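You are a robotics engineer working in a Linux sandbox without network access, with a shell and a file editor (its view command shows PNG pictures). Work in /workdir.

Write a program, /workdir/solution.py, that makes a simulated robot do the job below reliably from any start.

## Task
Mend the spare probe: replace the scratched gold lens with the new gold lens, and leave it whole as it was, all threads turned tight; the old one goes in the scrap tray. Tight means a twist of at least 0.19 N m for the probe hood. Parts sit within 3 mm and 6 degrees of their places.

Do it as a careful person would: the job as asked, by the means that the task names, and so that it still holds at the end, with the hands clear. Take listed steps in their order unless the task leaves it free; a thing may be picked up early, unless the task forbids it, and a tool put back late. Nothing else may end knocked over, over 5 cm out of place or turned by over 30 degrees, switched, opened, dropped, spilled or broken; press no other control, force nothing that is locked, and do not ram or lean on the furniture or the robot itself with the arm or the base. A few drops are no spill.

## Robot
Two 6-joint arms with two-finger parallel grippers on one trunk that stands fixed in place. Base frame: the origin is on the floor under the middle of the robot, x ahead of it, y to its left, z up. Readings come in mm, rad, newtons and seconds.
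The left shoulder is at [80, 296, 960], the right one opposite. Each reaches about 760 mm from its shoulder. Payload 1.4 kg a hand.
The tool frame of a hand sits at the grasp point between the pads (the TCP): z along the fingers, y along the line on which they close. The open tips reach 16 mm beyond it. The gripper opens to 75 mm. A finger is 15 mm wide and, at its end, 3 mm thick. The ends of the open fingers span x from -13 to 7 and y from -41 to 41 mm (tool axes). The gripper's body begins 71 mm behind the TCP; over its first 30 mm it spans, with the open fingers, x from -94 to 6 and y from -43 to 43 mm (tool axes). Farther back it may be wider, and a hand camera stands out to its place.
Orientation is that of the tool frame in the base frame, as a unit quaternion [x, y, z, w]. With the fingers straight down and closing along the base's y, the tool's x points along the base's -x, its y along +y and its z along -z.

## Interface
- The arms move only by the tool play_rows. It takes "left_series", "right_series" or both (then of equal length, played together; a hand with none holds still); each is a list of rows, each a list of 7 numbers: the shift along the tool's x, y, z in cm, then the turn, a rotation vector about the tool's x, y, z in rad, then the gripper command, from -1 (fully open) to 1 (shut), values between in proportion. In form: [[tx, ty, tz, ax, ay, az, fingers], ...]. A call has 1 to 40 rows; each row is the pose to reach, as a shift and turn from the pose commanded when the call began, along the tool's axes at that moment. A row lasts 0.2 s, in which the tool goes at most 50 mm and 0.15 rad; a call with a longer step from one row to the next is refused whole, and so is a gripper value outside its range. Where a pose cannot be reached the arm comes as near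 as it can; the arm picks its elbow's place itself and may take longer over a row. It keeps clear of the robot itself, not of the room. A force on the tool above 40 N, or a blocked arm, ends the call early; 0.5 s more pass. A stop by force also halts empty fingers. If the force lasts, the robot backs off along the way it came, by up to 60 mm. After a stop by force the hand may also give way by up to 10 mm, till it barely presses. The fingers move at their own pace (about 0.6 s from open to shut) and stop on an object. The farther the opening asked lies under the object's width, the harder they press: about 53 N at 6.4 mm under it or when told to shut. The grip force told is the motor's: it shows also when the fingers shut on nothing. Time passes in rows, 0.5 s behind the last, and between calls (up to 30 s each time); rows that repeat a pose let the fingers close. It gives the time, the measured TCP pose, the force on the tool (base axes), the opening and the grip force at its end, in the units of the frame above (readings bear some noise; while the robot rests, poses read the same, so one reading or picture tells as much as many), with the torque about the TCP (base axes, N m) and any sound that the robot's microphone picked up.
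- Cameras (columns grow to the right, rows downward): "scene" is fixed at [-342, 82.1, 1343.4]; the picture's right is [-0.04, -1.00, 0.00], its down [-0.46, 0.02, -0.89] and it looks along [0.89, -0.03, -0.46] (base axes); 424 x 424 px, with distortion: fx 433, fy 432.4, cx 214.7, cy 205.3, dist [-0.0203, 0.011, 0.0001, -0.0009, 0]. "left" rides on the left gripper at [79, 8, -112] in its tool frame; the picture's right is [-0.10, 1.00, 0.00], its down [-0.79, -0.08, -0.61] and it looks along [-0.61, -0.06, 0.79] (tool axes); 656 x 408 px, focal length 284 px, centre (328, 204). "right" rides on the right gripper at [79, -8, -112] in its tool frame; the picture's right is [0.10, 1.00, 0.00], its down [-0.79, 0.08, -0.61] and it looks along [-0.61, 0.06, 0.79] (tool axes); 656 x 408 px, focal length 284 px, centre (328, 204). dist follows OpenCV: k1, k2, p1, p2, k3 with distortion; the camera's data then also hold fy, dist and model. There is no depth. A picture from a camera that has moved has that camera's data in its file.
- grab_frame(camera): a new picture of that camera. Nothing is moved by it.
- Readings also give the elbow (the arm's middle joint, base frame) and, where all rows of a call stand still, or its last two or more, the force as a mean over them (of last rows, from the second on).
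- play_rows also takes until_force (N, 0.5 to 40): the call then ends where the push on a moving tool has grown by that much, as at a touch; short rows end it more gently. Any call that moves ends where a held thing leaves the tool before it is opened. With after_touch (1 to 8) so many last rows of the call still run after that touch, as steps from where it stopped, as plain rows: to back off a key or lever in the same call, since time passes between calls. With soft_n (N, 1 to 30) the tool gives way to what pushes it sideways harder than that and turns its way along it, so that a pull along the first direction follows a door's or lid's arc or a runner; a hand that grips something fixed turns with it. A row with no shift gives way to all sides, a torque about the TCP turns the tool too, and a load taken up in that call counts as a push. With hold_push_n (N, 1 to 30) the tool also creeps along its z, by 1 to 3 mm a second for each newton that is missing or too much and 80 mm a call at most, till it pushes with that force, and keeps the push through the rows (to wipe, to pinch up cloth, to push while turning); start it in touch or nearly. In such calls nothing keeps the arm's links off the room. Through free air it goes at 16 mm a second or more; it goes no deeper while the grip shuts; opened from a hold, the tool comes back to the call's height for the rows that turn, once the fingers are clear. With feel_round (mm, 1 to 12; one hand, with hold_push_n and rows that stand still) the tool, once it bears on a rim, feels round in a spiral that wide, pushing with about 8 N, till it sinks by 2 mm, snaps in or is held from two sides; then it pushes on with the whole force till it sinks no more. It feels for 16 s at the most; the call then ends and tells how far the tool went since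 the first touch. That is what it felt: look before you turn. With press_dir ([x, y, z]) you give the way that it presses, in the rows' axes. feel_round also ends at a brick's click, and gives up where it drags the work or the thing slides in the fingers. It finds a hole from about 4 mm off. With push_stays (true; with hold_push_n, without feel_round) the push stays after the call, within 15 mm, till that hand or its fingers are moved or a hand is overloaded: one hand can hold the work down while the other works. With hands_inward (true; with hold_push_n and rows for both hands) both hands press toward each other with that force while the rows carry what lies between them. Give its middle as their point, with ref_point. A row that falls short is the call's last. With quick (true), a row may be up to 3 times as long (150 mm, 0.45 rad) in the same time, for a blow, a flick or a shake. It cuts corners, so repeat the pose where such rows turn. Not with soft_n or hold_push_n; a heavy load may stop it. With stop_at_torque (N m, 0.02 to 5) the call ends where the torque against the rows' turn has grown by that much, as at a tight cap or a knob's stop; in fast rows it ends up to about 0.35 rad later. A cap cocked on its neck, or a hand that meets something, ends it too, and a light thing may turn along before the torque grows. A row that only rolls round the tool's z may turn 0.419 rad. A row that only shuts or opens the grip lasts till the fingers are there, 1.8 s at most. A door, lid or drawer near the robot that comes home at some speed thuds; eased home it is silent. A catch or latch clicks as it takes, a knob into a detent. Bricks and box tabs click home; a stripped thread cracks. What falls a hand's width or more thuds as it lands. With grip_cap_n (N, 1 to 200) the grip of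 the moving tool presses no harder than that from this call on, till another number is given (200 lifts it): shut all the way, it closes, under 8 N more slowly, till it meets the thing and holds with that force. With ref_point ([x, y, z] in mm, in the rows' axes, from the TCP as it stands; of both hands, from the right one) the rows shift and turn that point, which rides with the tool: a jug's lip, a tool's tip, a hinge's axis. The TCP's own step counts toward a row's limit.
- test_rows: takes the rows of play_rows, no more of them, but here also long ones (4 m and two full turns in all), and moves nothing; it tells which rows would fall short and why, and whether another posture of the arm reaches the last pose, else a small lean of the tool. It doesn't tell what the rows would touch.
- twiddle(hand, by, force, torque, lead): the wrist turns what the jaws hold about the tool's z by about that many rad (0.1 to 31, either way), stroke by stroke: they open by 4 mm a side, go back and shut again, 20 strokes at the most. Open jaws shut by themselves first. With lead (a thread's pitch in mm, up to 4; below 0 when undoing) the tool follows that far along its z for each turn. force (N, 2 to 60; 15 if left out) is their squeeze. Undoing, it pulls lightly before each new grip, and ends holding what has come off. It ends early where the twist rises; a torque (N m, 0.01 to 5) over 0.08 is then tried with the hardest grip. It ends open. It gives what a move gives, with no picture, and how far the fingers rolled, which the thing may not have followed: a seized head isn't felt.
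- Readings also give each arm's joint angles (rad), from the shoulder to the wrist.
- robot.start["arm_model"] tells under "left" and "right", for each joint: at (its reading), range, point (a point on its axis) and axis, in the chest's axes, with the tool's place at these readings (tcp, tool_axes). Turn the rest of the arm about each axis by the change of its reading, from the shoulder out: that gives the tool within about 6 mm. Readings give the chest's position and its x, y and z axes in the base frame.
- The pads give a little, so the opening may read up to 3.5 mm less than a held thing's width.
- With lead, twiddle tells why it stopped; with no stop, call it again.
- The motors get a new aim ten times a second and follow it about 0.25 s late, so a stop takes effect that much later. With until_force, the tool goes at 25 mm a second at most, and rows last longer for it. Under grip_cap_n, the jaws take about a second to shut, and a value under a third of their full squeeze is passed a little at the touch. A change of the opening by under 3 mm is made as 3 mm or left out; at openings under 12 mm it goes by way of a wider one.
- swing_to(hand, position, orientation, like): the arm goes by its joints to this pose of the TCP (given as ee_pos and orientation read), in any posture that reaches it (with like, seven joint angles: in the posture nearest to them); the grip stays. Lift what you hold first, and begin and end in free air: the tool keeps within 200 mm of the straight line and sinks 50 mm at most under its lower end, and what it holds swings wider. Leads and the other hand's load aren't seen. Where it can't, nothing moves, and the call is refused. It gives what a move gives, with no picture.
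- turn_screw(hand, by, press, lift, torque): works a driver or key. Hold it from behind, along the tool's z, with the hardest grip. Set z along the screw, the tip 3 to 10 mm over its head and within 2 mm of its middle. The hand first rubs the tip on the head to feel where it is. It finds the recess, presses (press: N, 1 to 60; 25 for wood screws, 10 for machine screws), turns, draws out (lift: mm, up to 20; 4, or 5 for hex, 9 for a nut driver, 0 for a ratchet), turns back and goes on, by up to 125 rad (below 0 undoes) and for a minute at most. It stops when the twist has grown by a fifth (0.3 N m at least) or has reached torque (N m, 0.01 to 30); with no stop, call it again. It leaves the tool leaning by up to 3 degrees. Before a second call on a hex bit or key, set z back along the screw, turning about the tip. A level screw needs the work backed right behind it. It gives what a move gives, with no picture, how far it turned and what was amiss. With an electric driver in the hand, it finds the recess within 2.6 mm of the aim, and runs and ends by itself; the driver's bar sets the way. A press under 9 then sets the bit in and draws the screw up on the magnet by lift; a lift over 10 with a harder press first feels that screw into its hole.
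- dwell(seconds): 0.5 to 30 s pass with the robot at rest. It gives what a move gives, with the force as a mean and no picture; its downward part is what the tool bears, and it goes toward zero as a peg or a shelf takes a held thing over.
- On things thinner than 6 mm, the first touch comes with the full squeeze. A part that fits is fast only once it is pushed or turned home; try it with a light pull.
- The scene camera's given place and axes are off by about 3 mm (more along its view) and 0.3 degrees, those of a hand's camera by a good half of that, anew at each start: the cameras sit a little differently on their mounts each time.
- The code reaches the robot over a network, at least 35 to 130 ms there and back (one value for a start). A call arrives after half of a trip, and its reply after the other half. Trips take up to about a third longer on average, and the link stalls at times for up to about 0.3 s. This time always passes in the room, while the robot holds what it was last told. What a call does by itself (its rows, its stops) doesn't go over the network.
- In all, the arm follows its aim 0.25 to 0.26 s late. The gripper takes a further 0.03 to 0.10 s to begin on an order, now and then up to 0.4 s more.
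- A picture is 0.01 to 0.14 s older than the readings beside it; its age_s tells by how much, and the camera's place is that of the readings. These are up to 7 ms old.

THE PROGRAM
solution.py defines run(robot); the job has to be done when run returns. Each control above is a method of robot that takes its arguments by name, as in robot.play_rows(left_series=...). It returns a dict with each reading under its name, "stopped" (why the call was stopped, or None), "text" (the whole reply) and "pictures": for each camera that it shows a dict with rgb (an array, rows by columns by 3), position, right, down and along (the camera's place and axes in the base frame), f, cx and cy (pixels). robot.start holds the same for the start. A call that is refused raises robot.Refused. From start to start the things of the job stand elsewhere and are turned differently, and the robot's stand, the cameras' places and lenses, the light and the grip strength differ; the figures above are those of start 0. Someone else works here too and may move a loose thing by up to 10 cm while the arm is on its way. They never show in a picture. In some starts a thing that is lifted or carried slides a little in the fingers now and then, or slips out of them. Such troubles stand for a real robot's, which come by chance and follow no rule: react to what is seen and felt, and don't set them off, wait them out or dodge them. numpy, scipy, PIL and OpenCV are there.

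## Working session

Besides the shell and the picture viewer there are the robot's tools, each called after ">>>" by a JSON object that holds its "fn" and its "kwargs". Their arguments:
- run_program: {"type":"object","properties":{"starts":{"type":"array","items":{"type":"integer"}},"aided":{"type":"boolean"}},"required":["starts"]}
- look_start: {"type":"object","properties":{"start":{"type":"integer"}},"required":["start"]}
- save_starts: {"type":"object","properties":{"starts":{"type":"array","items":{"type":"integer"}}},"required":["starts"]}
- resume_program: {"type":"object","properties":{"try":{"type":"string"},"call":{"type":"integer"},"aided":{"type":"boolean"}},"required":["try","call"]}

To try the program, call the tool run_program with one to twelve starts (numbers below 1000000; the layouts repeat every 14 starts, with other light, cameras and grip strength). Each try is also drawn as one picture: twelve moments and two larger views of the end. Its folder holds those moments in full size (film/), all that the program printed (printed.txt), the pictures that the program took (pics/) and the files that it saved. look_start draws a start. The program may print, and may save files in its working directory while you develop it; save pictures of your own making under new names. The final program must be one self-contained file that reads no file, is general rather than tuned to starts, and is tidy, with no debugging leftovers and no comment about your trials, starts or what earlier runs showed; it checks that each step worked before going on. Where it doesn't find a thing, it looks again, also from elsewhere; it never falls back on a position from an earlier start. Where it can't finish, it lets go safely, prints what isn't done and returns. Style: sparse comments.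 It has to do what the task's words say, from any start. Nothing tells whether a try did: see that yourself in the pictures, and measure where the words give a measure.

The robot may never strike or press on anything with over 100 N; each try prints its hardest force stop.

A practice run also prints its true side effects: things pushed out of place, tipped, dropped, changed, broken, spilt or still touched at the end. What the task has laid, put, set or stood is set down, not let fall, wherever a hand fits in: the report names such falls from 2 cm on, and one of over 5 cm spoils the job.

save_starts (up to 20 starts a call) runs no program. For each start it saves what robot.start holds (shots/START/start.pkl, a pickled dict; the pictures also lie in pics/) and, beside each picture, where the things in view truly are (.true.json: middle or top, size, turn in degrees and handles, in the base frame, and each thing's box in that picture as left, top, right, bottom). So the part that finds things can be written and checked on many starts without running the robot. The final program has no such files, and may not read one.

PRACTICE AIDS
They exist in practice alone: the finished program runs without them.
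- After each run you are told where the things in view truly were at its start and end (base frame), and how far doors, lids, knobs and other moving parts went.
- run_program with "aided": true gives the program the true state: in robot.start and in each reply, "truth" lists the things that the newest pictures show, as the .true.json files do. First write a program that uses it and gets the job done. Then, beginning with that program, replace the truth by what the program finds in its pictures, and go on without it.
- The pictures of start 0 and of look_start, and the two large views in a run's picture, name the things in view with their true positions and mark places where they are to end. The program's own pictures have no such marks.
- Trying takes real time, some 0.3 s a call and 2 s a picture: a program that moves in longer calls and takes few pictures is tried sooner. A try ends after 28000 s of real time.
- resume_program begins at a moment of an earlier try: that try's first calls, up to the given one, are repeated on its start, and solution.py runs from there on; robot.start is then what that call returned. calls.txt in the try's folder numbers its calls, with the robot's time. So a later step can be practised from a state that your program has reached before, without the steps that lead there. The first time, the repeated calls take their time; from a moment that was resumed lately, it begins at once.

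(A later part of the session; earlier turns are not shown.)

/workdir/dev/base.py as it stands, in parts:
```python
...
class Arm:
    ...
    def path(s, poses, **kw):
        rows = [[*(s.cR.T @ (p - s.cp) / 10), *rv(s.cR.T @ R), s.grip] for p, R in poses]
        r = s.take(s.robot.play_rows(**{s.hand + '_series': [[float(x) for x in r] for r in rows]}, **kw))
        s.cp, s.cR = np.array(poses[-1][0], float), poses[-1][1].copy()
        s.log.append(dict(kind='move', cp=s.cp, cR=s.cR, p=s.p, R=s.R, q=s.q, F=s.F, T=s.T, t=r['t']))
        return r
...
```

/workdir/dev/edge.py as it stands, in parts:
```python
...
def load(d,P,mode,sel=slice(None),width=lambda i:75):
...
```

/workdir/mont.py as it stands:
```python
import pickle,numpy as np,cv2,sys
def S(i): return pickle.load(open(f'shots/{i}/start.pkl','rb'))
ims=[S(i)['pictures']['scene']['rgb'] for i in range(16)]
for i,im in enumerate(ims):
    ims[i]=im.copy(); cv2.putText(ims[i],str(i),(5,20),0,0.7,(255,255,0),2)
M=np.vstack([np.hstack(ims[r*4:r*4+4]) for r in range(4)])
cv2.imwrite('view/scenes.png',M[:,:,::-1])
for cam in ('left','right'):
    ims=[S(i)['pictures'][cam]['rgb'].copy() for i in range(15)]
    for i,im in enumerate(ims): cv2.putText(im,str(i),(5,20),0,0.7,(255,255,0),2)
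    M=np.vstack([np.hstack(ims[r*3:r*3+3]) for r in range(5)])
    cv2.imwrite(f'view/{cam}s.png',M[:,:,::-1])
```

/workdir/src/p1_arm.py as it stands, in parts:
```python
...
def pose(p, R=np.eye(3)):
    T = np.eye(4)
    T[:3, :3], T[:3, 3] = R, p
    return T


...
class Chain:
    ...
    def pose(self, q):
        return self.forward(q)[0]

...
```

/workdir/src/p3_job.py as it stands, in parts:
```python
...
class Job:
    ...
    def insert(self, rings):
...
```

```bash
cd /workdir; cat src/p3_job.py
```

```text
# ---------------------------------------------------------------- the job

PINCH = np.array([-2.0, 0.0, 8.0])
CELL, MAP_CORNER, MAP_SIZE = 4.0, np.array([240.0, -260.0]), (140, 180)
LOOKOUTS = [(300, -2, 1000, 8), (290, -24, 1000, 16), (310, -47, 1000, 10), (430, -32, 990, 20), (260, -58, 1000, 8), (250, -34, 1000, 6), (380, -12, 1000, 16)]
TRAY_SIDES, TRAY_HEIGHT, TRAY_FLOOR = np.array([100.0, 85.0]), 24.0, 3.0
TRAY = np.array([(x * a, y * b, z) for a, b in ((50, 39.5), (47, 42.5)) for x in (-1, 1) for y in (-1, 1) for z in (0, TRAY_HEIGHT)])
STROKE_PITCH = np.radians(16)
TIGHT = 0.52


def grasp(point, heading, pitch):
    R = facing(heading, pitch)
    return pose(point - R @ PINCH, R)


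def upright(p, heading=0.0):
    return pose(p, turn(UP * heading))


def hand_points(width):
    w = width / 2
    edges = [((x0, s * (w + 4), 17), (x1, s * (w + 22), -71)) for x0, x1 in ((6, 7), (-12, -70)) for s in (-1, 1)]
    edges += [((x, -62, z), (x, 62, z)) for x, z in ((7, -66), (-94, -66))]
    edges += [((7, y, -90), (100, y, -100)) for y in (-18, 8, 34)] + [((105, -18, -135), (105, 34, -135))]
    return np.vstack([np.linspace(a, b, 10) for a, b in edges])


class Part:
    """A loose turned part. The fingertips reach `depth` under its top."""

    def __init__(self, name, shape, radius, height, depth, colour=None):
        self.name, self.shape, self.colour = name, shape, colour
        self.radius, self.height, self.depth = radius, height, depth
        self.at = None

    def standing(self, xy, floor=TABLE):
        return np.r_[xy[:2], floor + self.height]

    def grasp(self, top, heading, pitch):
        return grasp(top + (8 * np.cos(pitch) + 8 * np.sin(pitch) - self.depth) * UP, heading, pitch)


class Job:
    def __init__(self, robot):
        self.robot = robot
        self.arm = Arm(robot)
        self.eye = Tracker(self.arm)
        self.hood = Part("hood", HOOD, 22.2, HOOD_HEIGHT, 39)
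        self.pair = Part("stop ring and blue lens", PAIR, 15, 36, 26, "red")
        self.old = Part("scratched lens", RING, 15, 21, 11.5, "gold")
        self.new = Part("new lens", RING, 15, 21, 11.5, "gold")
        self.parts = [self.hood, self.pair, self.old, self.new]
        self.probe_known, self.rings, self.hooded = False, 3, True
        self.tray = None
        self.held = self.hold = None
        self.table = np.zeros(MAP_SIZE, np.uint8)

    # ---- where things are

    def on_probe(self, height):
        return self.eye.probe()[:3, 3] + height * UP

    def probe_shape(self):
        return Probe().put(HOOD, HOOD_TOP, self.hooded is True) if self.hooded else Probe(self.rings)

    def look(self, probe=True):
        view = self.eye.look()
        if self.held:
            self.refit_hold(view)
        if probe and self.probe_known:
            score, x, spread = self.eye.measure(view, self.probe_shape())
            view.probe_seen = score > 0.55
            if view.probe_seen:
                self.eye.accept(view, x, spread)
        if self.held:
            self.hold = self.eye.seat() @ view.held
        return view

    def refit_hold(self, view):
        T, clear = self.arm.tool @ self.hold, view.open
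        view.open = view.frame
        score, d, _ = view.fit(self.held.shape, T, spread_of([3, 1.5, 3], [1.5, 5, 0.1], T[:3, :3]))
        view.open = clear
        view.hold_seen = score > 0.5
        if view.hold_seen:
            T = nudged(T, d)
        view.held = inv(view.camera) @ T
        view.cover(apply(T, self.held.shape.hull()))

    def refit(self, view, part, near, slack=6.0, reach=12):
        """Fits a standing part near a place of its top; tells whether it is there."""
        T = upright(near)
        score, d, _ = view.fit(part.shape, T, spread_of([slack, slack, 2.5], [0.7, 0.7, 0.1]), reach)
        if score > 0.55:
            part.at = near + d[:3]
        return score > 0.55

    def spot(self, view, part):
        """Looks for a part anywhere on the table."""
        if part.colour:
            found = [view.footprint(patch, TABLE + part.height - 15, TABLE + part.height) for patch in view.patches(part.colour, 25)]
            places = [middle for middle, sides, _ in found if 14 < sides.min() and sides.max() < 45]
        else:
            places = view.spots_of(view.dark_spots(), TABLE + part.height, 8.7)
        return any(self.refit(view, part, part.standing(xy), 10) for xy in places if not self.in_tray(xy))

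    def spot_tray(self, view):
        """Gives the tray's pose in a view and the share of it that shows, or None."""
        self.cover_things(view)
        for patch in view.patches("orange", 200)[:2]:
            overlap, T = view.fit_box(patch, TRAY)
            if overlap > 0.78:
                return T, view.pick(view.open, view.project(apply(T, TRAY))).mean()

    def cover_things(self, view):
        view.cover(apply(self.eye.probe(), self.probe_shape().hull()))
        for part in (self.hood, self.pair):
            if part.at is not None:
                view.cover(part.at + part.shape.hull())

    def in_tray(self, p):
        return self.tray is not None and (np.abs(apply(inv(self.tray), np.r_[p[:2], TABLE])[:2]) < TRAY_SIDES / 2).all()

    def map_table(self, view):
        cells = np.dstack([MAP_CORNER + CELL * np.moveaxis(np.indices(MAP_SIZE), 0, -1), np.full(MAP_SIZE, TABLE)])
        around = view.project(apply(self.eye.probe(), np.vstack([circle(0, r, 40)[0] for r in (70, 90)])))
        self.table |= view.pick(view.bare_top(around), view.project(cells))

    def lookouts(self):
        for r, bearing, z, pitch in LOOKOUTS:
            bearing = np.radians(bearing)
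            yield pose(np.r_[self.arm.chain.point[0, :2] + r * turn(UP * bearing)[:2, 0], z], facing(bearing, np.radians(pitch)))

    def find_probe(self):
        """Goes from lookout to lookout till two of them agree on the probe; gives the views."""
        views, guessed = [], False
        for goal in self.lookouts():
            self.travel(goal)
            views.append(self.look())
            if guessed and not self.probe_known:
                score, x, spread = self.eye.measure(views[-1], self.probe_shape(), 24)
                self.probe_known = score > 0.6
                if self.probe_known:
                    self.eye.accept(views[-1], x, spread)
            if not self.probe_known:
                guessed = self.eye.find_probe(views[-1]) or guessed
            if self.probe_known and len(views) >= 4:
                return views
        raise Trouble("the probe was not found")

    def survey(self, views):
        views = [self.eye.recall(view) for view in views]
        for view in views:
            self.map_table(view)
        trays = [tray for tray in map(self.spot_tray, views) if tray]
        if trays:
            self.tray = max(trays, key=lambda tray: tray[1])[0]
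        if self.tray is None or not any(self.spot(view, self.new) for view in views):
            raise Trouble("the tray or the new lens was not found")

    # ---- where the hand may go

    def clearance(self, X, but=None, probe=True):
        """How far some points stay from the things on the table."""
        def beyond(aside, top):
            return np.maximum(aside, X[:, 2] - top).min()

        gaps = [np.inf]
        if self.probe_known and probe:
            r = norm(X[:, :2] - self.eye.x[:2], axis=1)
            gaps += [beyond(r - 24, TABLE + (HOOD_TOP + THREAD if self.hooded else SEAT + self.rings * RING_STEP)), beyond(r - 52, TABLE + 14)]
        for part in self.parts:
            if part.at is not None and part is not but and part is not self.held:
                gaps.append(beyond(norm(X[:, :2] - part.at[:2], axis=1) - part.radius, part.at[2]))
        if self.tray is not None:
            outside = (np.abs(apply(inv(self.tray), X)[:, :2]) - TRAY_SIDES / 2 + 2).max(1)
            gaps.append(beyond(np.abs(outside) - 2, TABLE + TRAY_HEIGHT))
        return min(gaps)

    def travel(self, goal):
        """Goes up, across and down to a pose, as high over the things as they need."""
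        arm, X = self.arm, hand_points(self.arm.width)
        if self.held:
            X = np.vstack([X, apply(self.hold, self.held.shape.hull())])
        start = arm.tool
        for z in np.arange(min(start[2, 3], goal[2, 3]), 1030, 5):
            a, b = (raised(T, max(0, z - T[2, 3])) for T in (start, goal))
            if all(self.clearance(apply(nudged(a, k * gap(b, a)), X)) > 16 for k in np.linspace(0, 1, 25)):
                break
        if z > start[2, 3] + 2:
            arm.move(a, 10)
            arm.settle(a, 3)
        arm.move(b)
        if z > goal[2, 3] + 2:
            arm.move(goal, 10)

    def best_heading(self, part, top, pitch, swings=(0, 15, -15, 30, -30, 45, -45, 60, -60, 80, -80)):
        """The best way to face a part that stands there, and how good it is (below 0: no good)."""
        best = (-np.inf, None)
        X = hand_points(2 * part.radius + 18)
        at_probe = norm(top[:2] - self.eye.x[:2]) < 15
        for swing in swings:
            heading = self.arm.chain.bearing(top) + np.radians(swing)
            T = part.grasp(top, heading, pitch)
            room = min(self.arm.room(T), self.arm.room(raised(T, part.depth + 32)) + 0.04)
            merit = min(self.clearance(apply(T, X), part, not at_probe) - 5, 100 * (room - 0.09), 12 - abs(swing) / 15)
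            best = max(best, (merit, heading), key=lambda way: way[0])
        return best

    def best_pitch(self, part, tops):
        """The least lean of the fingers at which the hand gets to all these places."""
        pitches = np.radians(np.arange(16, 45, 4))
        merits = [min(self.best_heading(part, top, pitch)[0] for top in tops) for pitch in pitches]
        if max(merits) < -2:
            raise Trouble(f"the hand cannot get at the {part.name}")
        return pitches[np.argmax(np.subtract(merits, 12 * pitches))]

    def free_spot(self, part):
        """A place on the table that is out of the way of all that is still to do."""
        edge = cv2.distanceTransform(cv2.morphologyEx(self.table, cv2.MORPH_CLOSE, np.ones((3, 3))), cv2.DIST_L2, 5) * CELL
        cells = np.argwhere(edge[::3, ::3] > part.radius + 14) * 3
        ranked = []
        for cell in cells:
            xy = MAP_CORNER + CELL * cell
            apart = self.clearance(np.r_[xy, TABLE][None] - 200 * UP, part)
            if apart > part.radius + 20:
                ranked.append((min(apart, 85) + 0.7 * min(edge[tuple(cell)], 60) - 0.15 * norm(xy - self.eye.x[:2])
                               - 0.4 * max(0, self.arm.chain.distance(xy) - 490), *xy))
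        was, best = part.at, (-np.inf, None)
        for rank, *xy in sorted(ranked, reverse=True)[:40:2]:
            part.at = part.standing(xy)
            jobs = [(part, part.at), (self.old, self.old.standing(self.tray[:2, 3], TABLE + TRAY_FLOOR))]
            jobs += [(other, other.at) for other in (self.new, self.hood) if other.at is not None and other is not part]
            merit = min(max(self.best_heading(p, top, pitch, (0, 30, -30, 60, -60))[0] for pitch in (0.3, 0.5, 0.7)) for p, top in jobs)
            best = max(best, (min(merit, 5), part.at), key=lambda spot: spot[0])
            if merit >= 5:
                break
        part.at = was
        if best[1] is None:
            raise Trouble(f"there is no room on the table for the {part.name}")
        return best[1]

    # ---- taking and putting

    def take(self, part, pitch, rings=None):
        """Grips a part from above and lifts it. With rings, it is on the probe, where so many stay."""
        arm, nested = self.arm, rings is not None
        arm.jaws(2 * part.radius + 26)
        heading = self.best_heading(part, part.at, pitch)[1]

        def aim(height):
            view = self.look(nested)
            if nested:
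                part.at = self.on_probe(part.at[2] - TABLE)
            elif not self.refit(view, part, part.at):
                raise Trouble(f"the {part.name} is not there")
            return raised(part.grasp(part.at, heading, pitch), height)

        self.travel(raised(part.grasp(part.at, heading, pitch), part.depth + 23))
        arm.settle(aim(part.depth + 18), 2)
        arm.move(raised(part.grasp(part.at, heading, pitch), 10), 8)
        arm.glide(aim(0.5), 4)
        arm.settle(aim(0), 0.6)
        hold = inv(arm.tool) @ upright(part.at, heading)
        arm.relax()
        arm.jaws(0, 25)
        if abs(arm.width + 1.2 - 2 * part.radius) > 3.5:
            raise Trouble(f"the fingers missed the {part.name}")
        hold[1, 3] = 0
        self.held, self.hold, part.at = part, hold, None
        start = arm.tool
        if nested:
            if not arm.glide(raised(start, 9), 3, 7):
                raise Trouble(f"the {part.name} does not come off")
            if part is self.hood:
                arm.glide(raised(start, 66), 7, 12)
            self.rings, self.hooded = rings, False
        if not nested or part is not self.hood:
            arm.move(raised(start, 25), 6)
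        self.look(nested)

    def carrying(self, top, heading):
        return upright(top, heading) @ inv(self.hold)

    def held_top(self):
        return (self.arm.tool @ self.hold)[:3, 3]

    def pitch_now(self):
        return np.arccos(-self.hold[2, 2])

    def release(self):
        arm, part = self.arm, self.held
        arm.relax()
        top = self.held_top()
        arm.jaws(2 * part.radius + 16)
        self.held = None
        arm.move(raised(arm.tool, part.depth + 16), 8)
        return top

    def set_down(self, top):
        part = self.held
        heading = self.best_heading(part, top, self.pitch_now())[1]
        self.travel(self.carrying(top + 35 * UP, heading))
        view = self.look(False)
        if part is self.old and (tray := self.spot_tray(view)):
            self.tray = tray[0]
            top = part.standing(self.tray[:2, 3], TABLE + TRAY_FLOOR)
        self.arm.move(self.carrying(top + 14 * UP, heading), 8)
        self.arm.glide(self.carrying(top - 12 * UP, heading), 3)
        part.at = self.release()
        if not self.refit(self.look(False), part, part.at):
            raise Trouble(f"the {part.name} does not stand where it was put")

    def line_up(self, height, heading, within):
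        """Brings the held part's top to that height on the probe's axis, by sight."""
        for _ in range(4):
            self.look()
            goal = self.carrying(self.on_probe(height), heading)
            miss = gap(goal, self.arm.tool)
            log("line_up", -miss[:3], np.degrees(-miss[3:]))
            if miss[2] < -3:
                self.arm.glide(goal, 3 if miss[2] > -15 else 6)
            elif norm(miss[:2]) < within and miss[2] < 1.2:
                return
            self.arm.settle(goal, 0.7 * within)

    def seat(self, height, heading):
        """Lowers the held part into its place on the probe, feeling round for it if need be."""
        arm, lead = self.arm, self.arm.lead.copy()

        def above():
            return self.held_top()[2] - TABLE - height

        arm.glide(self.carrying(self.on_probe(height - 4), heading), 2)
        for k in range(24):
            log("seat", k, self.held_top() - self.on_probe(height))
            if above() < 1.8:
                break
            aside = 0.65 * np.sqrt(k + 1) * turn(UP * 2.4 * k)[0]
            was = above()
            for _ in range(2):
                arm.creep(self.carrying(self.on_probe(height + above() - 0.4) + aside, heading))
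            if above() < min(was - 0.5, 4):
                arm.glide(self.carrying(np.r_[self.held_top()[:2], TABLE + height - 4], heading), 2)
        arm.lead = lead
        return above() < 1.8

    def insert(self, rings):
        part, height = self.held, SEAT + rings * RING_STEP
        heading = self.best_heading(part, self.on_probe(height), self.pitch_now())[1]
        self.travel(self.carrying(self.on_probe(height + 24), heading))
        self.line_up(height + 8, heading, 0.6)
        log("inserted", self.seat(height, heading))
        self.look()
        self.release()
        self.rings = rings
        self.look()

    # ---- the hood's thread

    def stroke_ends(self):
        axis = self.on_probe(HOOD_TOP)
        bearing = self.arm.chain.bearing(axis)
        for swing in np.radians(np.arange(90, 20, -10)):
            if all(self.arm.room(self.hood.grasp(axis, bearing + s, STROKE_PITCH)) > 0.08 for s in (-swing, swing)):
                return bearing - swing, bearing + swing
        raise Trouble("the hood is out of reach")

    def at_hood(self, heading, rise):
        return self.hood.grasp(self.on_probe(HOOD_TOP + rise), heading, STROKE_PITCH)

    def revolve(self, start, end, rise):
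        self.arm.follow([self.at_hood(heading, rise) for heading in np.linspace(start, end, 2 + int(abs(end - start) / 0.1))[1:]])

    def grip_hood(self, heading, rise):
        self.arm.settle(self.at_hood(heading, rise), 1.2, 4)
        self.arm.relax()
        self.arm.jaws(0, 35)
        if abs(self.arm.width + 1.2 - 44.4) > 3.5:
            raise Trouble("the fingers missed the hood")

    def leave_hood(self):
        self.arm.relax()
        self.arm.jaws(64)

    def sight_probe(self):
        """Looks at the probe from three sides, which tells the joints' offsets."""
        first, last = self.stroke_ends()
        self.arm.jaws(70)
        for share in (0.15, 0.85, 0.5):
            self.travel(self.at_hood(first + share * (last - first), 64))
            self.look()

    def reach_hood(self):
        arm, heading = self.arm, np.mean(self.stroke_ends())
        arm.settle(self.at_hood(heading, 52), 2)
        arm.move(self.at_hood(heading, 2), 8)
        self.look()
        return heading

    def unscrew(self):
        first, last = self.stroke_ends()
        heading, turns = self.reach_hood(), 0.0
        while turns < THREAD + 0.4:
            self.revolve(heading, first, min(turns, THREAD))
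            if not turns:
                self.look()
            self.grip_hood(first, min(turns, THREAD))
            turns += (last - first) / (2 * np.pi)
            self.revolve(first, last, min(turns, THREAD))
            self.leave_hood()
            heading, self.hooded = last, "loose"
            if turns < 0.6:
                self.look()
        self.revolve(last, (first + last) / 2, THREAD)
        self.arm.move(raised(self.arm.tool, 58), 8)

    def screw_on(self):
        arm = self.arm
        first, last = self.stroke_ends()
        heading, height = (first + last) / 2, HOOD_TOP + THREAD
        self.travel(self.carrying(self.on_probe(height + 68), heading))
        self.line_up(height + 59, heading, 1.2)
        self.line_up(height + 14, heading, 0.8)
        log("hood on", self.seat(height, heading))
        self.leave_hood()
        self.held, self.hooded = None, "loose"
        turns = 0.0
        while turns < THREAD + 1.6 and arm.twist < TIGHT:
            self.revolve(heading, last, max(THREAD - turns, 0))
            self.grip_hood(last, max(THREAD - turns, 0))
            heading = last
            while heading > first + 0.01 and arm.twist < TIGHT:
                step = min(heading - first, 0.025 if arm.twist > 0.27 else 0.2 if turns > THREAD - 0.4 else 0.8)
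                turns += step / (2 * np.pi)
                self.revolve(heading, heading - step, max(THREAD - turns, 0) - 0.7)
                heading -= step
                log("screw", turns, heading, arm.twist, arm.width)
            if arm.twist < TIGHT:
                self.leave_hood()
        self.leave_hood()
        arm.move(raised(arm.tool, 60), 8)
        self.hooded = True
        self.look()

    # ---- the steps

    def move_right_arm_aside(self):
        start = read_pose(self.robot.start, "right")
        if start[1, 3] > -220:
            goal = pose([start[0, 3], -260, start[2, 3]], start[:3, :3])
            self.robot.play_rows(right_series=[row(start, nudged(start, gap(goal, start) * k / 12), -1) for k in range(1, 13)])

    def park(self, part, height, rings):
        spot = self.free_spot(part)
        part.at = self.on_probe(height)
        self.take(part, self.best_pitch(part, [part.at, spot]), rings)
        self.set_down(spot)

    def work(self):
        self.move_right_arm_aside()
        self.arm.jaws(20)
        views = self.find_probe()
        self.sight_probe()
        self.survey(views)
        self.unscrew()
        self.park(self.hood, HOOD_TOP + THREAD, 3)
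        self.park(self.pair, SEAT + 3 * RING_STEP, 1)
        self.old.at = self.on_probe(SEAT + RING_STEP)
        scrap = self.old.standing(self.tray[:2, 3], TABLE + TRAY_FLOOR)
        self.take(self.old, self.best_pitch(self.old, [self.old.at, scrap]), 0)
        self.set_down(scrap)
        for part, rings in ((self.new, 1), (self.pair, 3)):
            self.take(part, self.best_pitch(part, [part.at, self.on_probe(SEAT + rings * RING_STEP)]))
            self.insert(rings)
        self.take(self.hood, STROKE_PITCH)
        self.screw_on()


def run(robot):
    job = Job(robot)
    try:
        job.work()
    except Trouble as trouble:
        print("Not done:", trouble)
```

```bash
cd /workdir; cat dev/dbg.py
```

```text
# ======================= DEBUG HOOKS
import sys as _sys, time as _time, traceback as _tb, pickle as _pk
np.set_printoptions(precision=1, suppress=True, linewidth=200)
_QUIET = ("glide",)
_S = {"t": 0, "n": 0, "truth": [], "fits": [], "pic": 0}
def log(*a):
    if a[0] in _QUIET: return
    print(f"[{_S['n']:4d} {_S['t']:6.1f}]", *[round(float(x), 2) if isinstance(x, (float, np.floating)) else x for x in a])
class _Robot:
    def __init__(s, r): s._r = r; s.start = r.start; s.Refused = r.Refused
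    def __getattr__(s, n):
        f = getattr(s._r, n)
        def g(**k):
            _S["n"] += 1
            rep = f(**k)
            _S["t"] = rep.get("t", _S["t"]) or _S["t"]
            if n == "grab_frame": _S["truth"] = rep.get("truth") or []; _S["pic"] += 1
            else: _S["rep"] = rep
            if rep.get("stopped") or "out of reach" in rep.get("text", ""): log("STOP", n, rep.get("stopped"), "|", rep["text"][:300].replace("\n", " "))
            return rep
        return g
def truth(name):
    T = _S["truth"]
    T = T.get("things", []) if isinstance(T, dict) else T
    for t in T:
        if t["name"] == name and "centre" in t: return t
def _wrap(cls, name, after=None):
    f = getattr(cls, name)
    def g(self, *a, **k):
        if after is None: log(">>", name, *[getattr(x, "name", x) for x in a])
        r = f(self, *a, **k)
        if after: after(self, r, *a, **k)
        return r
    setattr(cls, name, g)
def _after_fit(view, r, shape, T, *a, **k):
    view.__dict__.setdefault("fits", []).append((shape, inv(view.camera) @ nudged(T, r[1]), r[0]))
_wrap(View, "fit", _after_fit)
_VIEWS = []
def _after_look(job, view, *a, **k):
    _VIEWS.append((_S["n"], view))
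    s = [f"{f[2]:.2f}" for f in view.__dict__.get("fits", [])]
    extra = []
    if job.held:
        H = job.arm.tool @ job.hold
        extra += ["held", H[:3, 3] - job.on_probe(0), "lean", H[:2, 2] * 57.3, "hold", job.hold[:3, 3]]
    for n in ("probe hood", "red stop ring", "blue lens", "scratched gold lens", "gold lens"):
        t = truth(n)
        if t: extra += [f"\n        T {n}: {t['centre']} z{t.get('foot_top_z')} tilt {t.get('tilt')} yaw {t.get('yaw')}"] if _S.get(n) != t["centre"] + [t.get("tilt")] else []; _S[n] = t["centre"] + [t.get("tilt")]
    log("look", _S["pic"], s, "probe", job.eye.x[:2], "off", job.arm.error * 1000, *extra)
_wrap(Job, "look", _after_look)
_wrap(Job, "refit", lambda j, r, v, p, near, *a, **k: log("refit", p.name, r, round(v.fits[-1][2], 2), near, p.at))
_wrap(Job, "spot_tray", lambda j, r, v: log("tray", r and (r[0][:2, 3] - j.eye.x[:2], round(np.degrees(np.arctan2(r[0][1, 0], r[0][0, 0]))), r[1])))
_wrap(Job, "free_spot", lambda j, r, p: log("spot", p.name, r))
_wrap(Job, "best_pitch", lambda j, r, p, t: log("pitch", p.name, np.degrees(r)))
for _n in ("survey", "unscrew", "take", "set_down", "insert", "screw_on", "release"): _wrap(Job, _n)
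_PLAYS = []
_play = Arm.play
def _p(self, aims, **k):
    a0, q0 = self.aim.copy(), self.q.copy()
    r = _play(self, aims, **k)
    rep = _S["rep"]
    fr = _sys._getframe(1); who = []
    while fr and len(who) < 4: who.append(fr.f_code.co_name); fr = fr.f_back
    _PLAYS.append(dict(n=_S["n"], a0=a0, q0=q0, aims=np.array(aims), q=self.q.copy(), ok=r, who=who, held=bool(_S["job"].held), width=self.width,
                       F=rep["left_ft_force"], M=rep["left_ft_torque"], lead=self.lead.copy(), qr=np.array(rep["left_joint angles"])[JOINTS]))
    return r
Arm.play = _p
def _save(job):
    _pk.dump(_PLAYS, open("plays.pkl", "wb"))
    for n, v in _VIEWS:
        im = cv2.resize(np.clip(v.rgb[..., ::-1] * 1.5, 0, 255).astype(np.uint8), None, fx=2, fy=2, interpolation=cv2.INTER_CUBIC)
        op, v.open = v.open, np.ones_like(v.open)
        for shape, C, sc in v.__dict__.get("fits", []):
            for x, y in v.outline(shape, v.camera @ C)[1]:
                cv2.circle(im, (int(round(2 * x + .5)), int(round(2 * y + .5))), 1, (0, 255, 0) if sc > .55 else (0, 0, 255), -1)
        cv2.drawContours(im, cv2.findContours(cv2.resize(op, None, fx=2, fy=2, interpolation=0), cv2.RETR_LIST, cv2.CHAIN_APPROX_NONE)[0], -1, (255, 128, 0), 1)
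        cv2.imwrite(f"v{n:04d}.jpg", im)
    m = cv2.cvtColor(cv2.resize(job.table * 120, None, fx=4, fy=4, interpolation=0), cv2.COLOR_GRAY2BGR)
    P = lambda p: tuple(int(c) for c in (np.array(p[:2]) - MAP_CORNER)[::-1])
    cv2.circle(m, P(job.eye.x), 27, (255, 255, 255), 2)
    for p in job.parts:
        if p.at is not None: cv2.circle(m, P(p.at), int(p.radius), (0, 255, 255), 2)
    if job.tray is not None: cv2.polylines(m, [np.array([P(x) for x in apply(job.tray, [[50, 42, 0], [-50, 42, 0], [-50, -42, 0], [50, -42, 0]])])], True, (0, 128, 255), 2)
    cv2.imwrite("map.png", m[::-1, ::-1])
_run = run
_init = Job.__init__
def _i(self, r): _S["job"] = self; _init(self, r)
Job.__init__ = _i
def run(robot):
    try: _run(_Robot(robot))
    except Exception: _tb.print_exc(file=_sys.stdout)
    log("end cpu", _time.process_time())
    _save(_S["job"])
```

```bash
cd /workdir; ls runs | tail -20; tail -30 runs/015_start4/printed.txt | cut -c1-220; ls runs/015_start4 | head -50
```

```text
012_start2
012_start3
013_start13
013_start3
014_start0
014_start1
014_start13
014_start2
015_start10
015_start11
015_start12
015_start13
015_start2
015_start3
015_start4
015_start5
015_start6
015_start7
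015_start8
015_start9
[ 165  358.2] >> set_down [420.  64. 776.]
[ 168  363.7] look 21 ['0.69'] probe [482.5 188.9] off [ -0.9  -8.1   1.5 -20.2 -29.2   8.7] held [ -63.  -123.8   72.1] lean [ 0.2 -0.1] hold [-6.6 -0.  -8.9] 
        T red stop ring: [415.0, 71.0, 800.0] z[789.0, 811.0] tilt 1 yaw -63.0 
        T blue lens: [415.0, 71.0, 785.0] z[774.0, 795.0] tilt 1 yaw -63.0
[ 178  380.5] >> release
[ 182  385.0] look 22 [] probe [482.5 188.9] off [ -0.9  -8.1   1.5 -20.2 -29.2   8.5] 
        T red stop ring: [416.0, 72.0, 765.0] z[755.0, 776.0] tilt 0 yaw -64.0 
        T blue lens: [416.0, 72.0, 750.0] z[740.0, 761.0] tilt 0 yaw -63.0
[ 182  385.0] refit stop ring and blue lens True 0.81 [420.4  63.9 778.3] [421.2  63.6 777.7]
[ 182  385.0] pitch scratched lens 32.0
[ 182  385.0] >> take scratched lens 0.56 0
[ 186  392.3] look 23 ['0.78'] probe [482.5 188.8] off [  0.8  -8.4   0.6 -16.5 -27.2   6.5]
[ 189  395.9] look 24 ['0.74'] probe [482.5 188.8] off [  0.2  -8.5   0.  -17.  -27.5   7.1]
[ 197  407.6] look 25 ['0.74'] probe [482.5 188.8] off [ -0.4  -8.6   1.2 -17.9 -28.    7.3]
[ 206  421.1] look 26 ['0.77', '0.78'] probe [482.5 188.8] off [ -0.7  -7.5   2.3 -17.4 -28.    7.2] held [  2.6  -0.4 113.7] lean [-0.6 -0.1] hold [-3.8 -0.2  8.4] 
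        T scratched gold lens: [478.0, 195.0, 844.0] z[833.0, 855.0] tilt 0 yaw -45.0
[ 206  421.1] >> set_down [628.1 115.3 764. ]
[ 209  427.1] look 27 ['0.79'] probe [482.5 188.8] off [ -0.7  -8.1   1.6 -17.7 -28.    7.6] held [143.6 -72.3  60.1] lean [0.6 0.2] hold [-3.3 -0.1  7.7] 
        T scratched gold lens: [621.0, 123.0, 788.0] z[777.0, 798.0] tilt 1 yaw -19.0
[ 209  427.1] tray (array([147.9, -70.2]), 134, np.float64(0.625))
[ 220  445.5] >> release
[ 224  450.0] look 28 [] probe [482.5 188.8] off [ -0.7  -8.1   1.6 -17.7 -28.    7.6] 
        T scratched gold lens: [626.0, 126.0, 754.0] z[744.0, 765.0] tilt 0 yaw -18.0
[ 224  450.0] refit scratched lens True 0.61 [632.1 118.1 767.5] [631.7 118.4 769.2]
[ 224  450.0] pitch new lens 20.0
[ 224  450.0] >> take new lens 0.35
[ 229  457.4] look 29 [] probe [482.5 188.8] off [ -0.7  -8.1   1.6 -17.7 -28.    7.6]
[ 229  457.4] refit new lens False 0.38 [528.7  37.9 759. ] [528.7  37.9 759. ]
Not done: the new lens is not there
[ 229  457.4] end cpu 16.86
calls.txt
film
film.png
map.png
pics
plays.pkl
printed.txt
solution.py
v0003.jpg
v0005.jpg
v0007.jpg
v0009.jpg
v0012.jpg
v0014.jpg
v0016.jpg
v0019.jpg
v0021.jpg
v0028.jpg
v0091.jpg
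v0094.jpg
v0099.jpg
v0123.jpg
v0126.jpg
v0140.jpg
v0146.jpg
v0149.jpg
v0155.jpg
v0165.jpg
v0168.jpg
v0182.jpg
v0186.jpg
v0189.jpg
v0197.jpg
v0206.jpg
v0209.jpg
v0224.jpg
v0229.jpg
```

```bash
cd /workdir; grep -n "tray\|>> \|refit\|spot" runs/015_start5/printed.txt | cut -c1-200 | head -60; cat runs/015_start5/*.json 2>/dev/null | head -c 1500
```

```text
11:[  17   27.6] >> survey [<<run_path>.View object at 0x7f6cd779a510>, <<run_path>.View object at 0x7f6cd7871310>, <<run_path>.View object at 0x7f6cd7871590>, <<run_path>.View object at 0x7f6cd74e522
12:[  17   27.6] tray None
13:[  17   27.6] tray None
14:[  17   27.6] tray (array([ 95.2, -62.3]), 97, np.float64(0.5))
15:[  17   27.6] tray (array([ 95.8, -60.1]), 97, np.float64(0.625))
16:[  17   27.6] refit new lens True 0.96 [425.8 -26.1 761. ] [427.3 -30.3 756.1]
17:[  17   27.6] >> unscrew
22:[  90  229.3] spot hood [468.  256.  804.8]
24:[  90  229.3] >> take hood 0.28 3
34:[ 123  275.9] >> set_down [468.  256.  804.8]
37:[ 134  294.7] >> release
40:[ 138  299.2] refit hood True 0.85 [467.2 255.4 802.7] [467.6 255.9 802.7]
41:[ 138  299.2] spot stop ring and blue lens [360.  88. 776.]
43:[ 138  299.2] >> take stop ring and blue lens 0.28 1
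51:[ 168  343.4] >> set_down [360.  88. 776.]
55:[ 178  359.9] >> release
59:[ 182  364.2] refit stop ring and blue lens True 0.84 [361.7  85.9 775.7] [362.5  85.7 774.8]
61:[ 182  364.2] >> take scratched lens 0.49 0
67:[ 215  412.4] >> set_down [589.7  61.2 764. ]
70:[ 218  417.2] tray (array([ 98.7, -65. ]), 95, np.float64(1.0))
71:[ 228  433.2] >> release
74:[ 232  437.1] refit scratched lens True 0.72 [594.   55.5 766.2] [595.   54.7 767.3]
76:[ 232  437.1] >> take new lens 0.28
79:[ 237  444.6] refit new lens True 0.91 [427.3 -30.3 756.1] [429.9 -35.  761.6]
81:[ 240  448.1] refit new lens True 0.88 [429.9 -35.  761.6] [429.2 -35.7 761.4]
83:[ 243  451.3] refit new lens True 0.87 [429.2 -35.7 761.4] [429.6 -35.3 762.2]
86:[ 248  458.2] >> insert 1
126:[ 339  596.8] >> release
130:[ 343  601.0] >> take stop ring and blue lens 0.28
132:[ 347  607.1] refit stop ring and blue lens True 0.88 [362.5  85.7 774.8] [362.  85. 774.]
134:[ 350  611.0] refit stop ring and blue lens True 0.85 [362.  85. 774.] [362.7  84.3 773.8]
136:[ 355  617.4] refit stop ring and blue lens True 0.9 [362.7  84.3 773.8] [363.1  85.  774.2]
140:[ 360  624.3] >> insert 3
159:[ 389  666.6] >> release
163:[ 393  671.0] >> take hood 0.28
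165:[ 397  677.3] refit hood True 0.84 [467.6 255.9 802.7] [467.2 255.2 802.6]
167:[ 401  683.2] refit hood True 0.92 [467.2 255.2 802.6] [468.  255.5 802.5]
169:[ 406  689.6] refit hood True 0.93 [468.  255.5 802.5] [468.2 256.  802.4]
172:[ 414  701.2] >> screw_on
```

```bash
cd /workdir; sed -n 1,25p runs/015_start4/printed.txt | cut -c1-220; sed -n 60,130p runs/015_start5/printed.txt | cut -c1-220; python3 dev/mont.py runs/015_start4/v0229.jpg runs/015_start4/v0005.jpg runs/015_start4/v0007.jpg runs/015_start4/v0009.jpg -c 2 -s 0.6
```

```text
[   3    3.5] look 1 [] probe [0. 0.] off [  0. -10.  15. -10.   0.   0.] 
        T probe hood: [477.0, 194.0, 837.0] z[805.0, 869.0] tilt 0 yaw -45.0 
        T red stop ring: [477.0, 194.0, 849.0] z[839.0, 860.0] tilt 0 yaw -45.0 
        T gold lens: [531.0, 37.0, 750.0] z[740.0, 761.0] tilt 0 yaw 145.0
[   5    6.1] look 2 [] probe [482.4 186.7] off [ -0.3 -13.4  10.2 -33.1 -37.8   6. ]
[   7    8.9] look 3 ['0.89'] probe [481.3 188.2] off [ -0.   -6.7  14.9 -26.7 -20.2   2.9]
[   9   11.9] look 4 ['0.97'] probe [481.6 190.8] off [  1.9 -13.6  17.1 -26.7 -23.1  10.4]
[  12   16.8] look 5 ['0.78'] probe [481.3 190.4] off [ -0.3 -12.7  13.5 -28.7 -27.8   8. ]
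[  14   22.6] look 6 ['0.90'] probe [482.  189.5] off [ -3.7 -12.   11.5 -29.5 -27.8  11. ]
[  16   26.5] look 7 ['0.81'] probe [482.1 189.7] off [  1.2 -10.2  11.1 -28.2 -26.6   8.8]
[  16   26.5] >> survey [<<run_path>.View object at 0x7f1d160be510>, <<run_path>.View object at 0x7f1d16199310>, <<run_path>.View object at 0x7f1d16199590>, <<run_path>.View object at 0x7f1d15da5220>]
[  16   26.5] tray (array([144.9, -57.8]), 42, np.float64(0.25))
[  16   26.5] tray None
[  16   26.5] tray (array([142.2, -79.4]), -41, np.float64(0.875))
[  16   26.5] tray (array([146. , -74.4]), 134, np.float64(1.0))
[  16   26.5] refit new lens True 0.63 [528.6  38.  761. ] [528.7  37.9 759. ]
[  16   26.5] >> unscrew
[  19   31.2] look 8 ['0.85'] probe [482.1 189.6] off [ -0.5 -11.2  10.1 -29.5 -26.5   8. ]
[  21   35.6] look 9 ['0.89'] probe [482.2 189.4] off [ -1.9  -9.9   8.8 -29.4 -27.7   6.5]
[  28   49.9] look 10 ['0.90'] probe [482.1 189.2] off [ -2.7  -9.4   9.1 -30.3 -27.9   9.9] 
        T probe hood: [477.0, 194.0, 838.0] z[805.0, 870.0] tilt 0 yaw 135.0
[  88  231.6] spot hood [480.  328.  804.8]
[  88  231.6] pitch hood 16.0
[  88  231.6] >> take hood 0.28 3
[  91  238.9] look 11 ['0.85'] probe [482.1 189.1] off [ -3.1  -9.3   9.5 -28.4 -27.6   8.8] 
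[ 182  364.2] pitch scratched lens 28.0
[ 182  364.2] >> take scratched lens 0.49 0
[ 188  374.0] look 23 ['0.84'] probe [493.8 121. ] off [ -0.9  -8.1  -3.2 -54.1  -2.9  28.2]
[ 191  377.4] look 24 ['0.82'] probe [493.9 121. ] off [ -4.7  -6.4  -5.1 -55.1  -4.   29.6]
[ 197  385.4] look 25 ['0.78'] probe [493.9 121.1] off [ -6.7  -5.9  -4.7 -54.   -5.6  29.6]
[ 215  412.4] look 26 ['0.86', '0.88'] probe [493.9 121.1] off [ -4.3  -4.7  -4.4 -54.2  -5.1  29.2] held [  2.1  -0.7 116. ] lean [-0.3  0.2] hold [-3.9 -0.3  8.5] 
        T scratched gold lens: [478.0, 123.0, 846.0] z[836.0, 857.0] tilt 0 yaw -45.0
[ 215  412.4] >> set_down [589.7  61.2 764. ]
[ 218  417.2] look 27 ['0.82'] probe [493.9 121.1] off [ -1.7  -5.4  -4.9 -54.   -3.3  29.9] held [ 92.2 -60.5  57.1] lean [ 0.7 -0.3] hold [-3.5 -0.4  7.9] 
        T scratched gold lens: [569.0, 65.0, 785.0] z[775.0, 796.0] tilt 1 yaw -17.0
[ 218  417.2] tray (array([ 98.7, -65. ]), 95, np.float64(1.0))
[ 228  433.2] >> release
[ 232  437.1] look 28 [] probe [493.9 121.1] off [ -1.7  -5.4  -4.9 -54.   -3.3  29.9] 
        T scratched gold lens: [577.0, 60.0, 754.0] z[744.0, 765.0] tilt 0 yaw -17.0
[ 232  437.1] refit scratched lens True 0.72 [594.   55.5 766.2] [595.   54.7 767.3]
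[ 232  437.1] pitch new lens 16.0
[ 232  437.1] >> take new lens 0.28
[ 237  444.6] look 29 [] probe [493.9 121.1] off [ -1.7  -5.4  -4.9 -54.   -3.3  29.9] 
        T scratched gold lens: [566.0, 50.0, 754.0] z[744.0, 765.0] tilt 0 yaw -23.0
[ 237  444.6] refit new lens True 0.91 [427.3 -30.3 756.1] [429.9 -35.  761.6]
[ 240  448.1] look 30 [] probe [493.9 121.1] off [ -1.7  -5.4  -4.9 -54.   -3.3  29.9]
[ 240  448.1] refit new lens True 0.88 [429.9 -35.  761.6] [429.2 -35.7 761.4]
[ 243  451.3] look 31 [] probe [493.9 121.1] off [ -1.7  -5.4  -4.9 -54.   -3.3  29.9]
[ 243  451.3] refit new lens True 0.87 [429.2 -35.7 761.4] [429.6 -35.3 762.2]
[ 248  458.2] look 32 ['0.82'] probe [493.9 121.1] off [ -1.7  -5.4  -4.9 -54.   -3.3  29.9] held [ -64.7 -156.4   46.8] lean [-0.7  1.2] hold [-3.3 -0.4  5.5] 
        T gold lens: [413.0, -30.0, 774.0] z[764.0, 785.0] tilt 0 yaw 18.0
[ 248  458.2] >> insert 1
[ 251  463.9] look 33 ['0.82', '0.86'] probe [493.9 121.1] off [ -0.5  -2.3  -4.9 -60.2  -4.7  29.4] held [ -0.5   2.8 109. ] lean [ 2.5 -0.8] hold [-3.  -0.4  5.3] 
        T gold lens: [475.0, 127.0, 840.0] z[829.0, 851.0] tilt 2 yaw 38.0
[ 251  463.9] line_up [-0.3  2.7 11.4] [0.8 2.5 0.7]
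[ 260  476.6] look 34 ['0.76', '0.83'] probe [493.9 121. ] off [ -3.4  -2.7  -3.8 -60.4  -4.8  29.4] held [ 0.3  1.2 98.3] lean [ 3.3 -1.1] hold [-3.  -0.4  5.1] 
        T gold lens: [477.0, 125.0, 829.0] z[819.0, 840.0] tilt 0 yaw 37.0
[ 260  476.6] line_up [0.6 1.1 0.9] [1.1 3.3 0.1]
[ 266  484.5] look 35 ['0.82', '0.85'] probe [493.9 121. ] off [ -4.9  -3.1  -2.7 -61.5  -1.4  28.4] held [ 0.4  1.2 97.1] lean [-2.6  1.7] hold [-2.9 -0.4  5.2] 
        T gold lens: [477.0, 125.0, 828.0] z[816.0, 840.0] tilt 3 yaw 37.0
[ 266  484.5] line_up [ 0.2  1.4 -0.8] [-1.7 -2.6 -0.3]
[ 275  497.3] look 36 ['0.76', '0.84'] probe [493.9 121.1] off [ -2.3  -3.4  -2.7 -62.6  -2.4  27.6] held [ 0.3 -1.1 98.6] lean [ 2.9 -1.3] hold [-3.1 -0.4  5.1] 
        T gold lens: [477.0, 123.0, 830.0] z[819.0, 840.0] tilt 1 yaw 37.0
[ 275  497.3] line_up [ 0.5 -1.1  1.1] [ 1.3  2.9 -0.2]
[ 290  521.1] seat 0 [ 1.7 -0.7  3.6]
[ 292  524.2] seat 1 [ 0.2 -0.2  4. ]
[ 294  527.5] seat 2 [-0.3 -0.1  4.4]
[ 296  530.6] seat 3 [0.1 0.7 4.2]
[ 298  533.7] seat 4 [ 0.8 -1.3  4.7]
[ 300  536.9] seat 5 [-0.9 -0.5  4.3]
[ 302  540.0] seat 6 [1.9 1.4 5. ]
[ 304  543.2] seat 7 [-0.2 -1.7  4.9]
[ 306  546.3] seat 8 [-0.4  1.2  4.7]
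[ 308  549.5] seat 9 [ 3.7 -0.6  5.5]
[ 310  552.6] seat 10 [-1.2 -1.3  5.4]
[ 312  555.8] seat 11 [0.4 1.5 5.2]
[ 314  558.9] seat 12 [ 0.6 -2.2  5.7]
[ 316  562.0] seat 13 [-1.6  0.6  4.6]
[ 318  565.2] seat 14 [3.2 0.5 5.2]
[ 320  568.3] seat 15 [-1.1 -1.   5. ]
[ 322  571.5] seat 16 [-0.7  1.4  4.9]
[ 324  574.6] seat 17 [ 1.7 -0.9  4.7]
[ 326  577.9] seat 18 [-1.6  0.5  4.6]
[ 328  581.0] seat 19 [0.9 1.6 4.9]
[ 330  584.1] seat 20 [-0.6 -2.7  5.2]
[ 332  587.3] seat 21 [-1.4  1.6  4.6]
[ 334  590.4] seat 22 [ 5.5 -1.4  6.1]
[ 336  593.6] seat 23 [-3.5 -3.1  8.1]
[ 338  596.8] inserted False
[ 339  596.8] look 37 ['0.85', '0.89'] probe [493.9 121.1] off [ -0.8  -4.2  -1.5 -62.   -2.5  28. ] held [-0.9  2.6 98. ] lean [-3.1  1.7] hold [-2.8 -0.4  4.7] 
        T gold lens: [476.0, 126.0, 829.0] z[817.0, 841.0] tilt 3 yaw 37.0
[ 339  596.8] >> release
[ 343  601.0] look 38 ['0.88'] probe [494. 121.] off [  0.5  -2.   -5.8 -56.9  -2.6  29. ] 
        T gold lens: [477.0, 124.0, 819.0] z[809.0, 830.0] tilt 0 yaw 40.0
[ 343  601.0] pitch stop ring and blue lens 16.0
[ 343  601.0] >> take stop ring and blue lens 0.28
```

View /workdir/view/m.png

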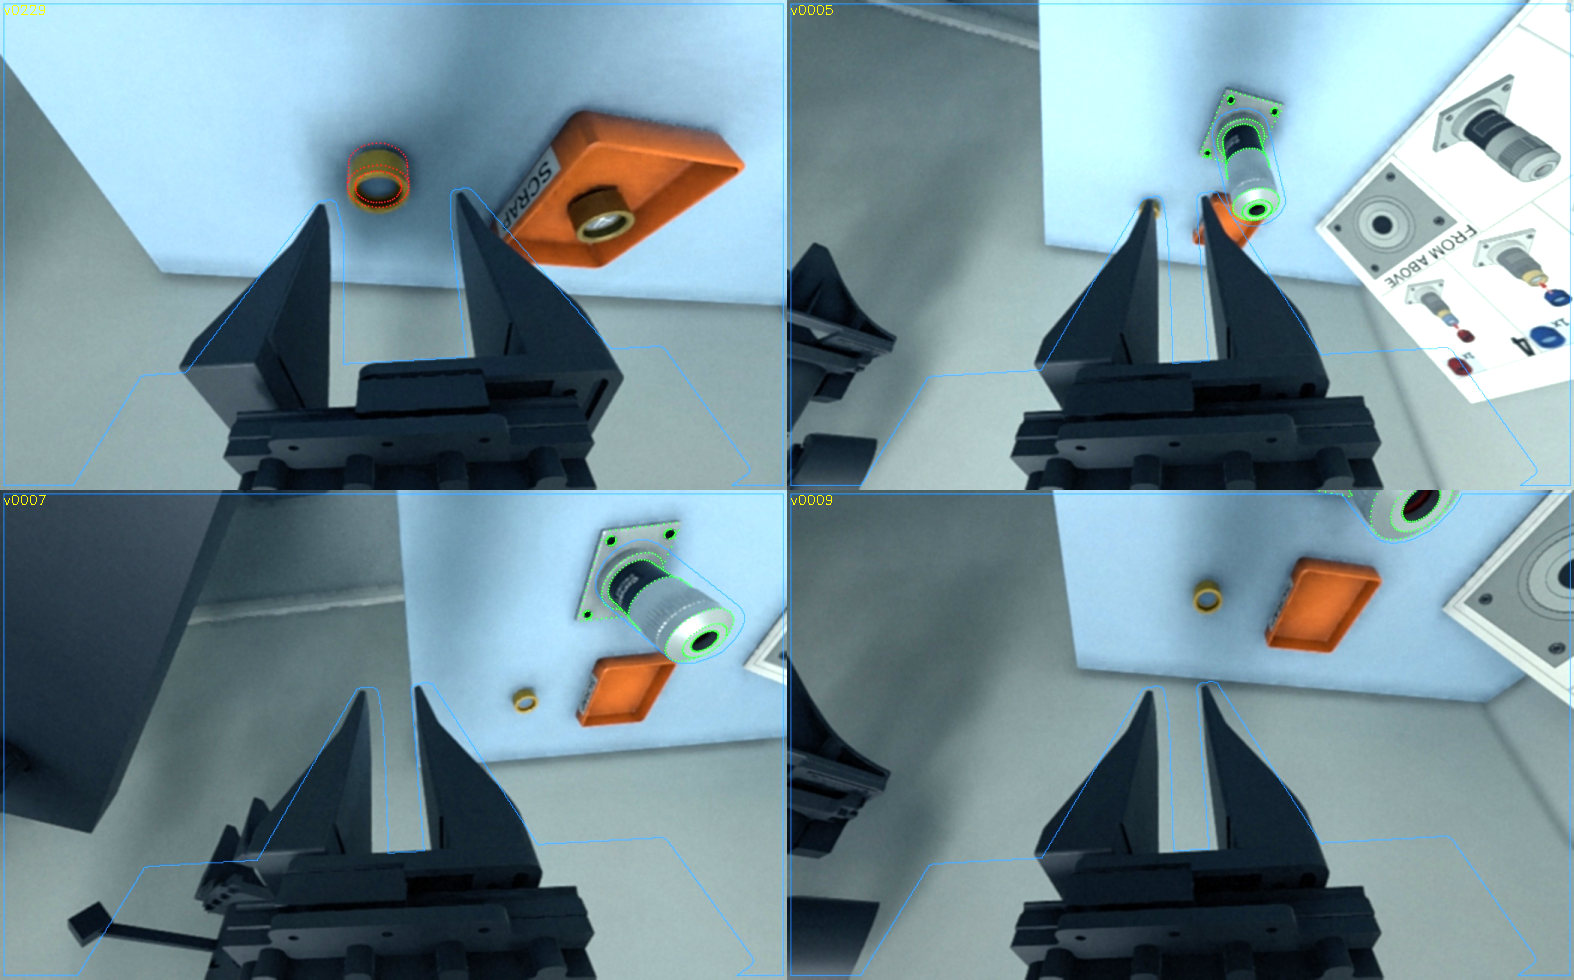

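```bash
cd /workdir; cat dev/an4.py; cat dev/mont.py; python3 - <<'E'
import pickle,numpy as np,sys
sys.path.insert(0,'dev')
np.set_printoptions(precision=1,suppress=True,linewidth=200)
src=open('src/p1_arm.py').read(); exec(src)
st=pickle.load(open('shots/5/start.pkl','rb'))
ch=Chain(st)
P=pickle.load(open('runs/015_start5/plays.pkl','rb'))
err=np.array([-1.7,-5.4,-4.9,-54,-3.3,29.9])/1000
for p in P:
    if 226<=p['n']<=240:
        print(p['n'],p['who'][:3],ch.pose(p['q']+err)[:3,3],'aim',ch.pose(p['aims'][-1]+err)[:3,3],len(p['aims']),p['F'],p['width'])
E
python3 dev/mont.py runs/015_start4/v0229.jpg --crop 520 180 760 400 -s 4
```

```text
import pickle,sys,numpy as np
np.set_printoptions(precision=0,suppress=True,linewidth=220,formatter={'float':lambda x:f"{x:6.1f}"})
P=pickle.load(open(sys.argv[1]+'/plays.pkl','rb'))
a,b=int(sys.argv[2]),int(sys.argv[3])
for p in P:
    if a<=p['n']<=b:
        print(f"{p['n']:4d} {'/'.join(p['who'][:3])[:24]:24s}",'H' if p['held'] else ' ','dq',1000*(p['q']-p['q0']),'lag',1000*(p['aims'][-1]-p['q']),'F',np.array(p['F']),'Mz',p['M'][2])
import sys,glob,cv2,numpy as np,os
def mont(files,out,cols=3,crop=None,scale=1.0,gain=1.5):
    ims=[]
    for f in files:
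        im=cv2.imread(f) if isinstance(f,str) else f
        if crop: im=im[crop[1]:crop[3],crop[0]:crop[2]]
        im=cv2.resize(im,None,fx=scale,fy=scale,interpolation=cv2.INTER_CUBIC if scale>1 else cv2.INTER_AREA)
        im=np.clip(im.astype(np.float32)*gain,0,255).astype(np.uint8)
        if isinstance(f,str): cv2.putText(im,os.path.basename(f)[:-4],(3,14),0,0.45,(0,255,255),1)
        ims.append(im)
    h=max(i.shape[0] for i in ims); w=max(i.shape[1] for i in ims)
    ims=[cv2.copyMakeBorder(i,0,h-i.shape[0],0,w-i.shape[1],0) for i in ims]
    while len(ims)%cols: ims.append(np.zeros_like(ims[0]))
    cv2.imwrite(out,np.vstack([np.hstack(ims[i:i+cols]) for i in range(0,len(ims),cols)]))
if __name__=='__main__':
    import argparse
    p=argparse.ArgumentParser(); p.add_argument('files',nargs='+'); p.add_argument('-o',default='/workdir/view/m.png'); p.add_argument('-c',type=int,default=3)
    p.add_argument('--crop',type=int,nargs=4); p.add_argument('-s',type=float,default=1); p.add_argument('-g',type=float,default=1.5)
    a=p.parse_args(); mont(a.files,a.o,a.c,a.crop,a.s,a.g)
226 ['creep', 'glide', 'set_down'] [584.5  56.2 771.1] aim [579.5  55.3 747.9] 5 [-3.5, 1.5, 4.0] 29.1
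227 ['creep', 'glide', 'set_down'] [587.4  55.8 771.2] aim [584.4  58.6 748. ] 5 [-2.4, 1.2, 4.0] 29.1
228 ['creep', 'glide', 'set_down'] [586.6  55.8 770.8] aim [572.5  58.5 741.5] 5 [-0.4, 0.2, 5.7] 29.1
229 ['relax', 'release', 'g'] [587.1  55.3 771.6] aim [585.1  55.7 768.7] 2 [2.2, -0.7, 2.0] 29.1
230 ['jaws', 'release', 'g'] [585.7  55.9 770.1] aim [585.1  55.7 768.7] 1 [2.5, -2.3, -1.0] 46.2
231 ['follow', 'move', 'release'] [585.5  56.3 796.1] aim [592.   52.  822.5] 7 [0.7, 0.2, -1.8] 46.2
233 ['jaws', 'take', 'g'] [585.6  56.3 796.5] aim [592.   52.  822.5] 1 [0.8, -0.1, -1.0] 56.2
234 ['follow', 'move', 'travel'] [586.4  56.1 798.9] aim [591.7  52.4 826. ] 4 [1.7, -0.2, -1.2] 56.2
235 ['follow', 'move', 'travel'] [419.  -26.1 795.9] aim [414.5 -27.8 809.2] 13 [3.2, -2.8, -1.0] 56.2
236 ['follow', 'move', 'travel'] [423.4 -27.  794.9] aim [429.8 -28.2 784.9] 4 [-3.1, 2.7, 1.1] 56.2
238 ['creep', 'settle', 'take'] [426.2 -32.3 794.7] aim [425.1 -34.1 784.8] 5 [-3.8, 4.2, -0.2] 56.2
239 ['follow', 'move', 'take'] [422.2 -29.2 773.9] aim [417.9 -24.7 756.8] 6 [-0.8, -0.5, 1.3] 56.2
```

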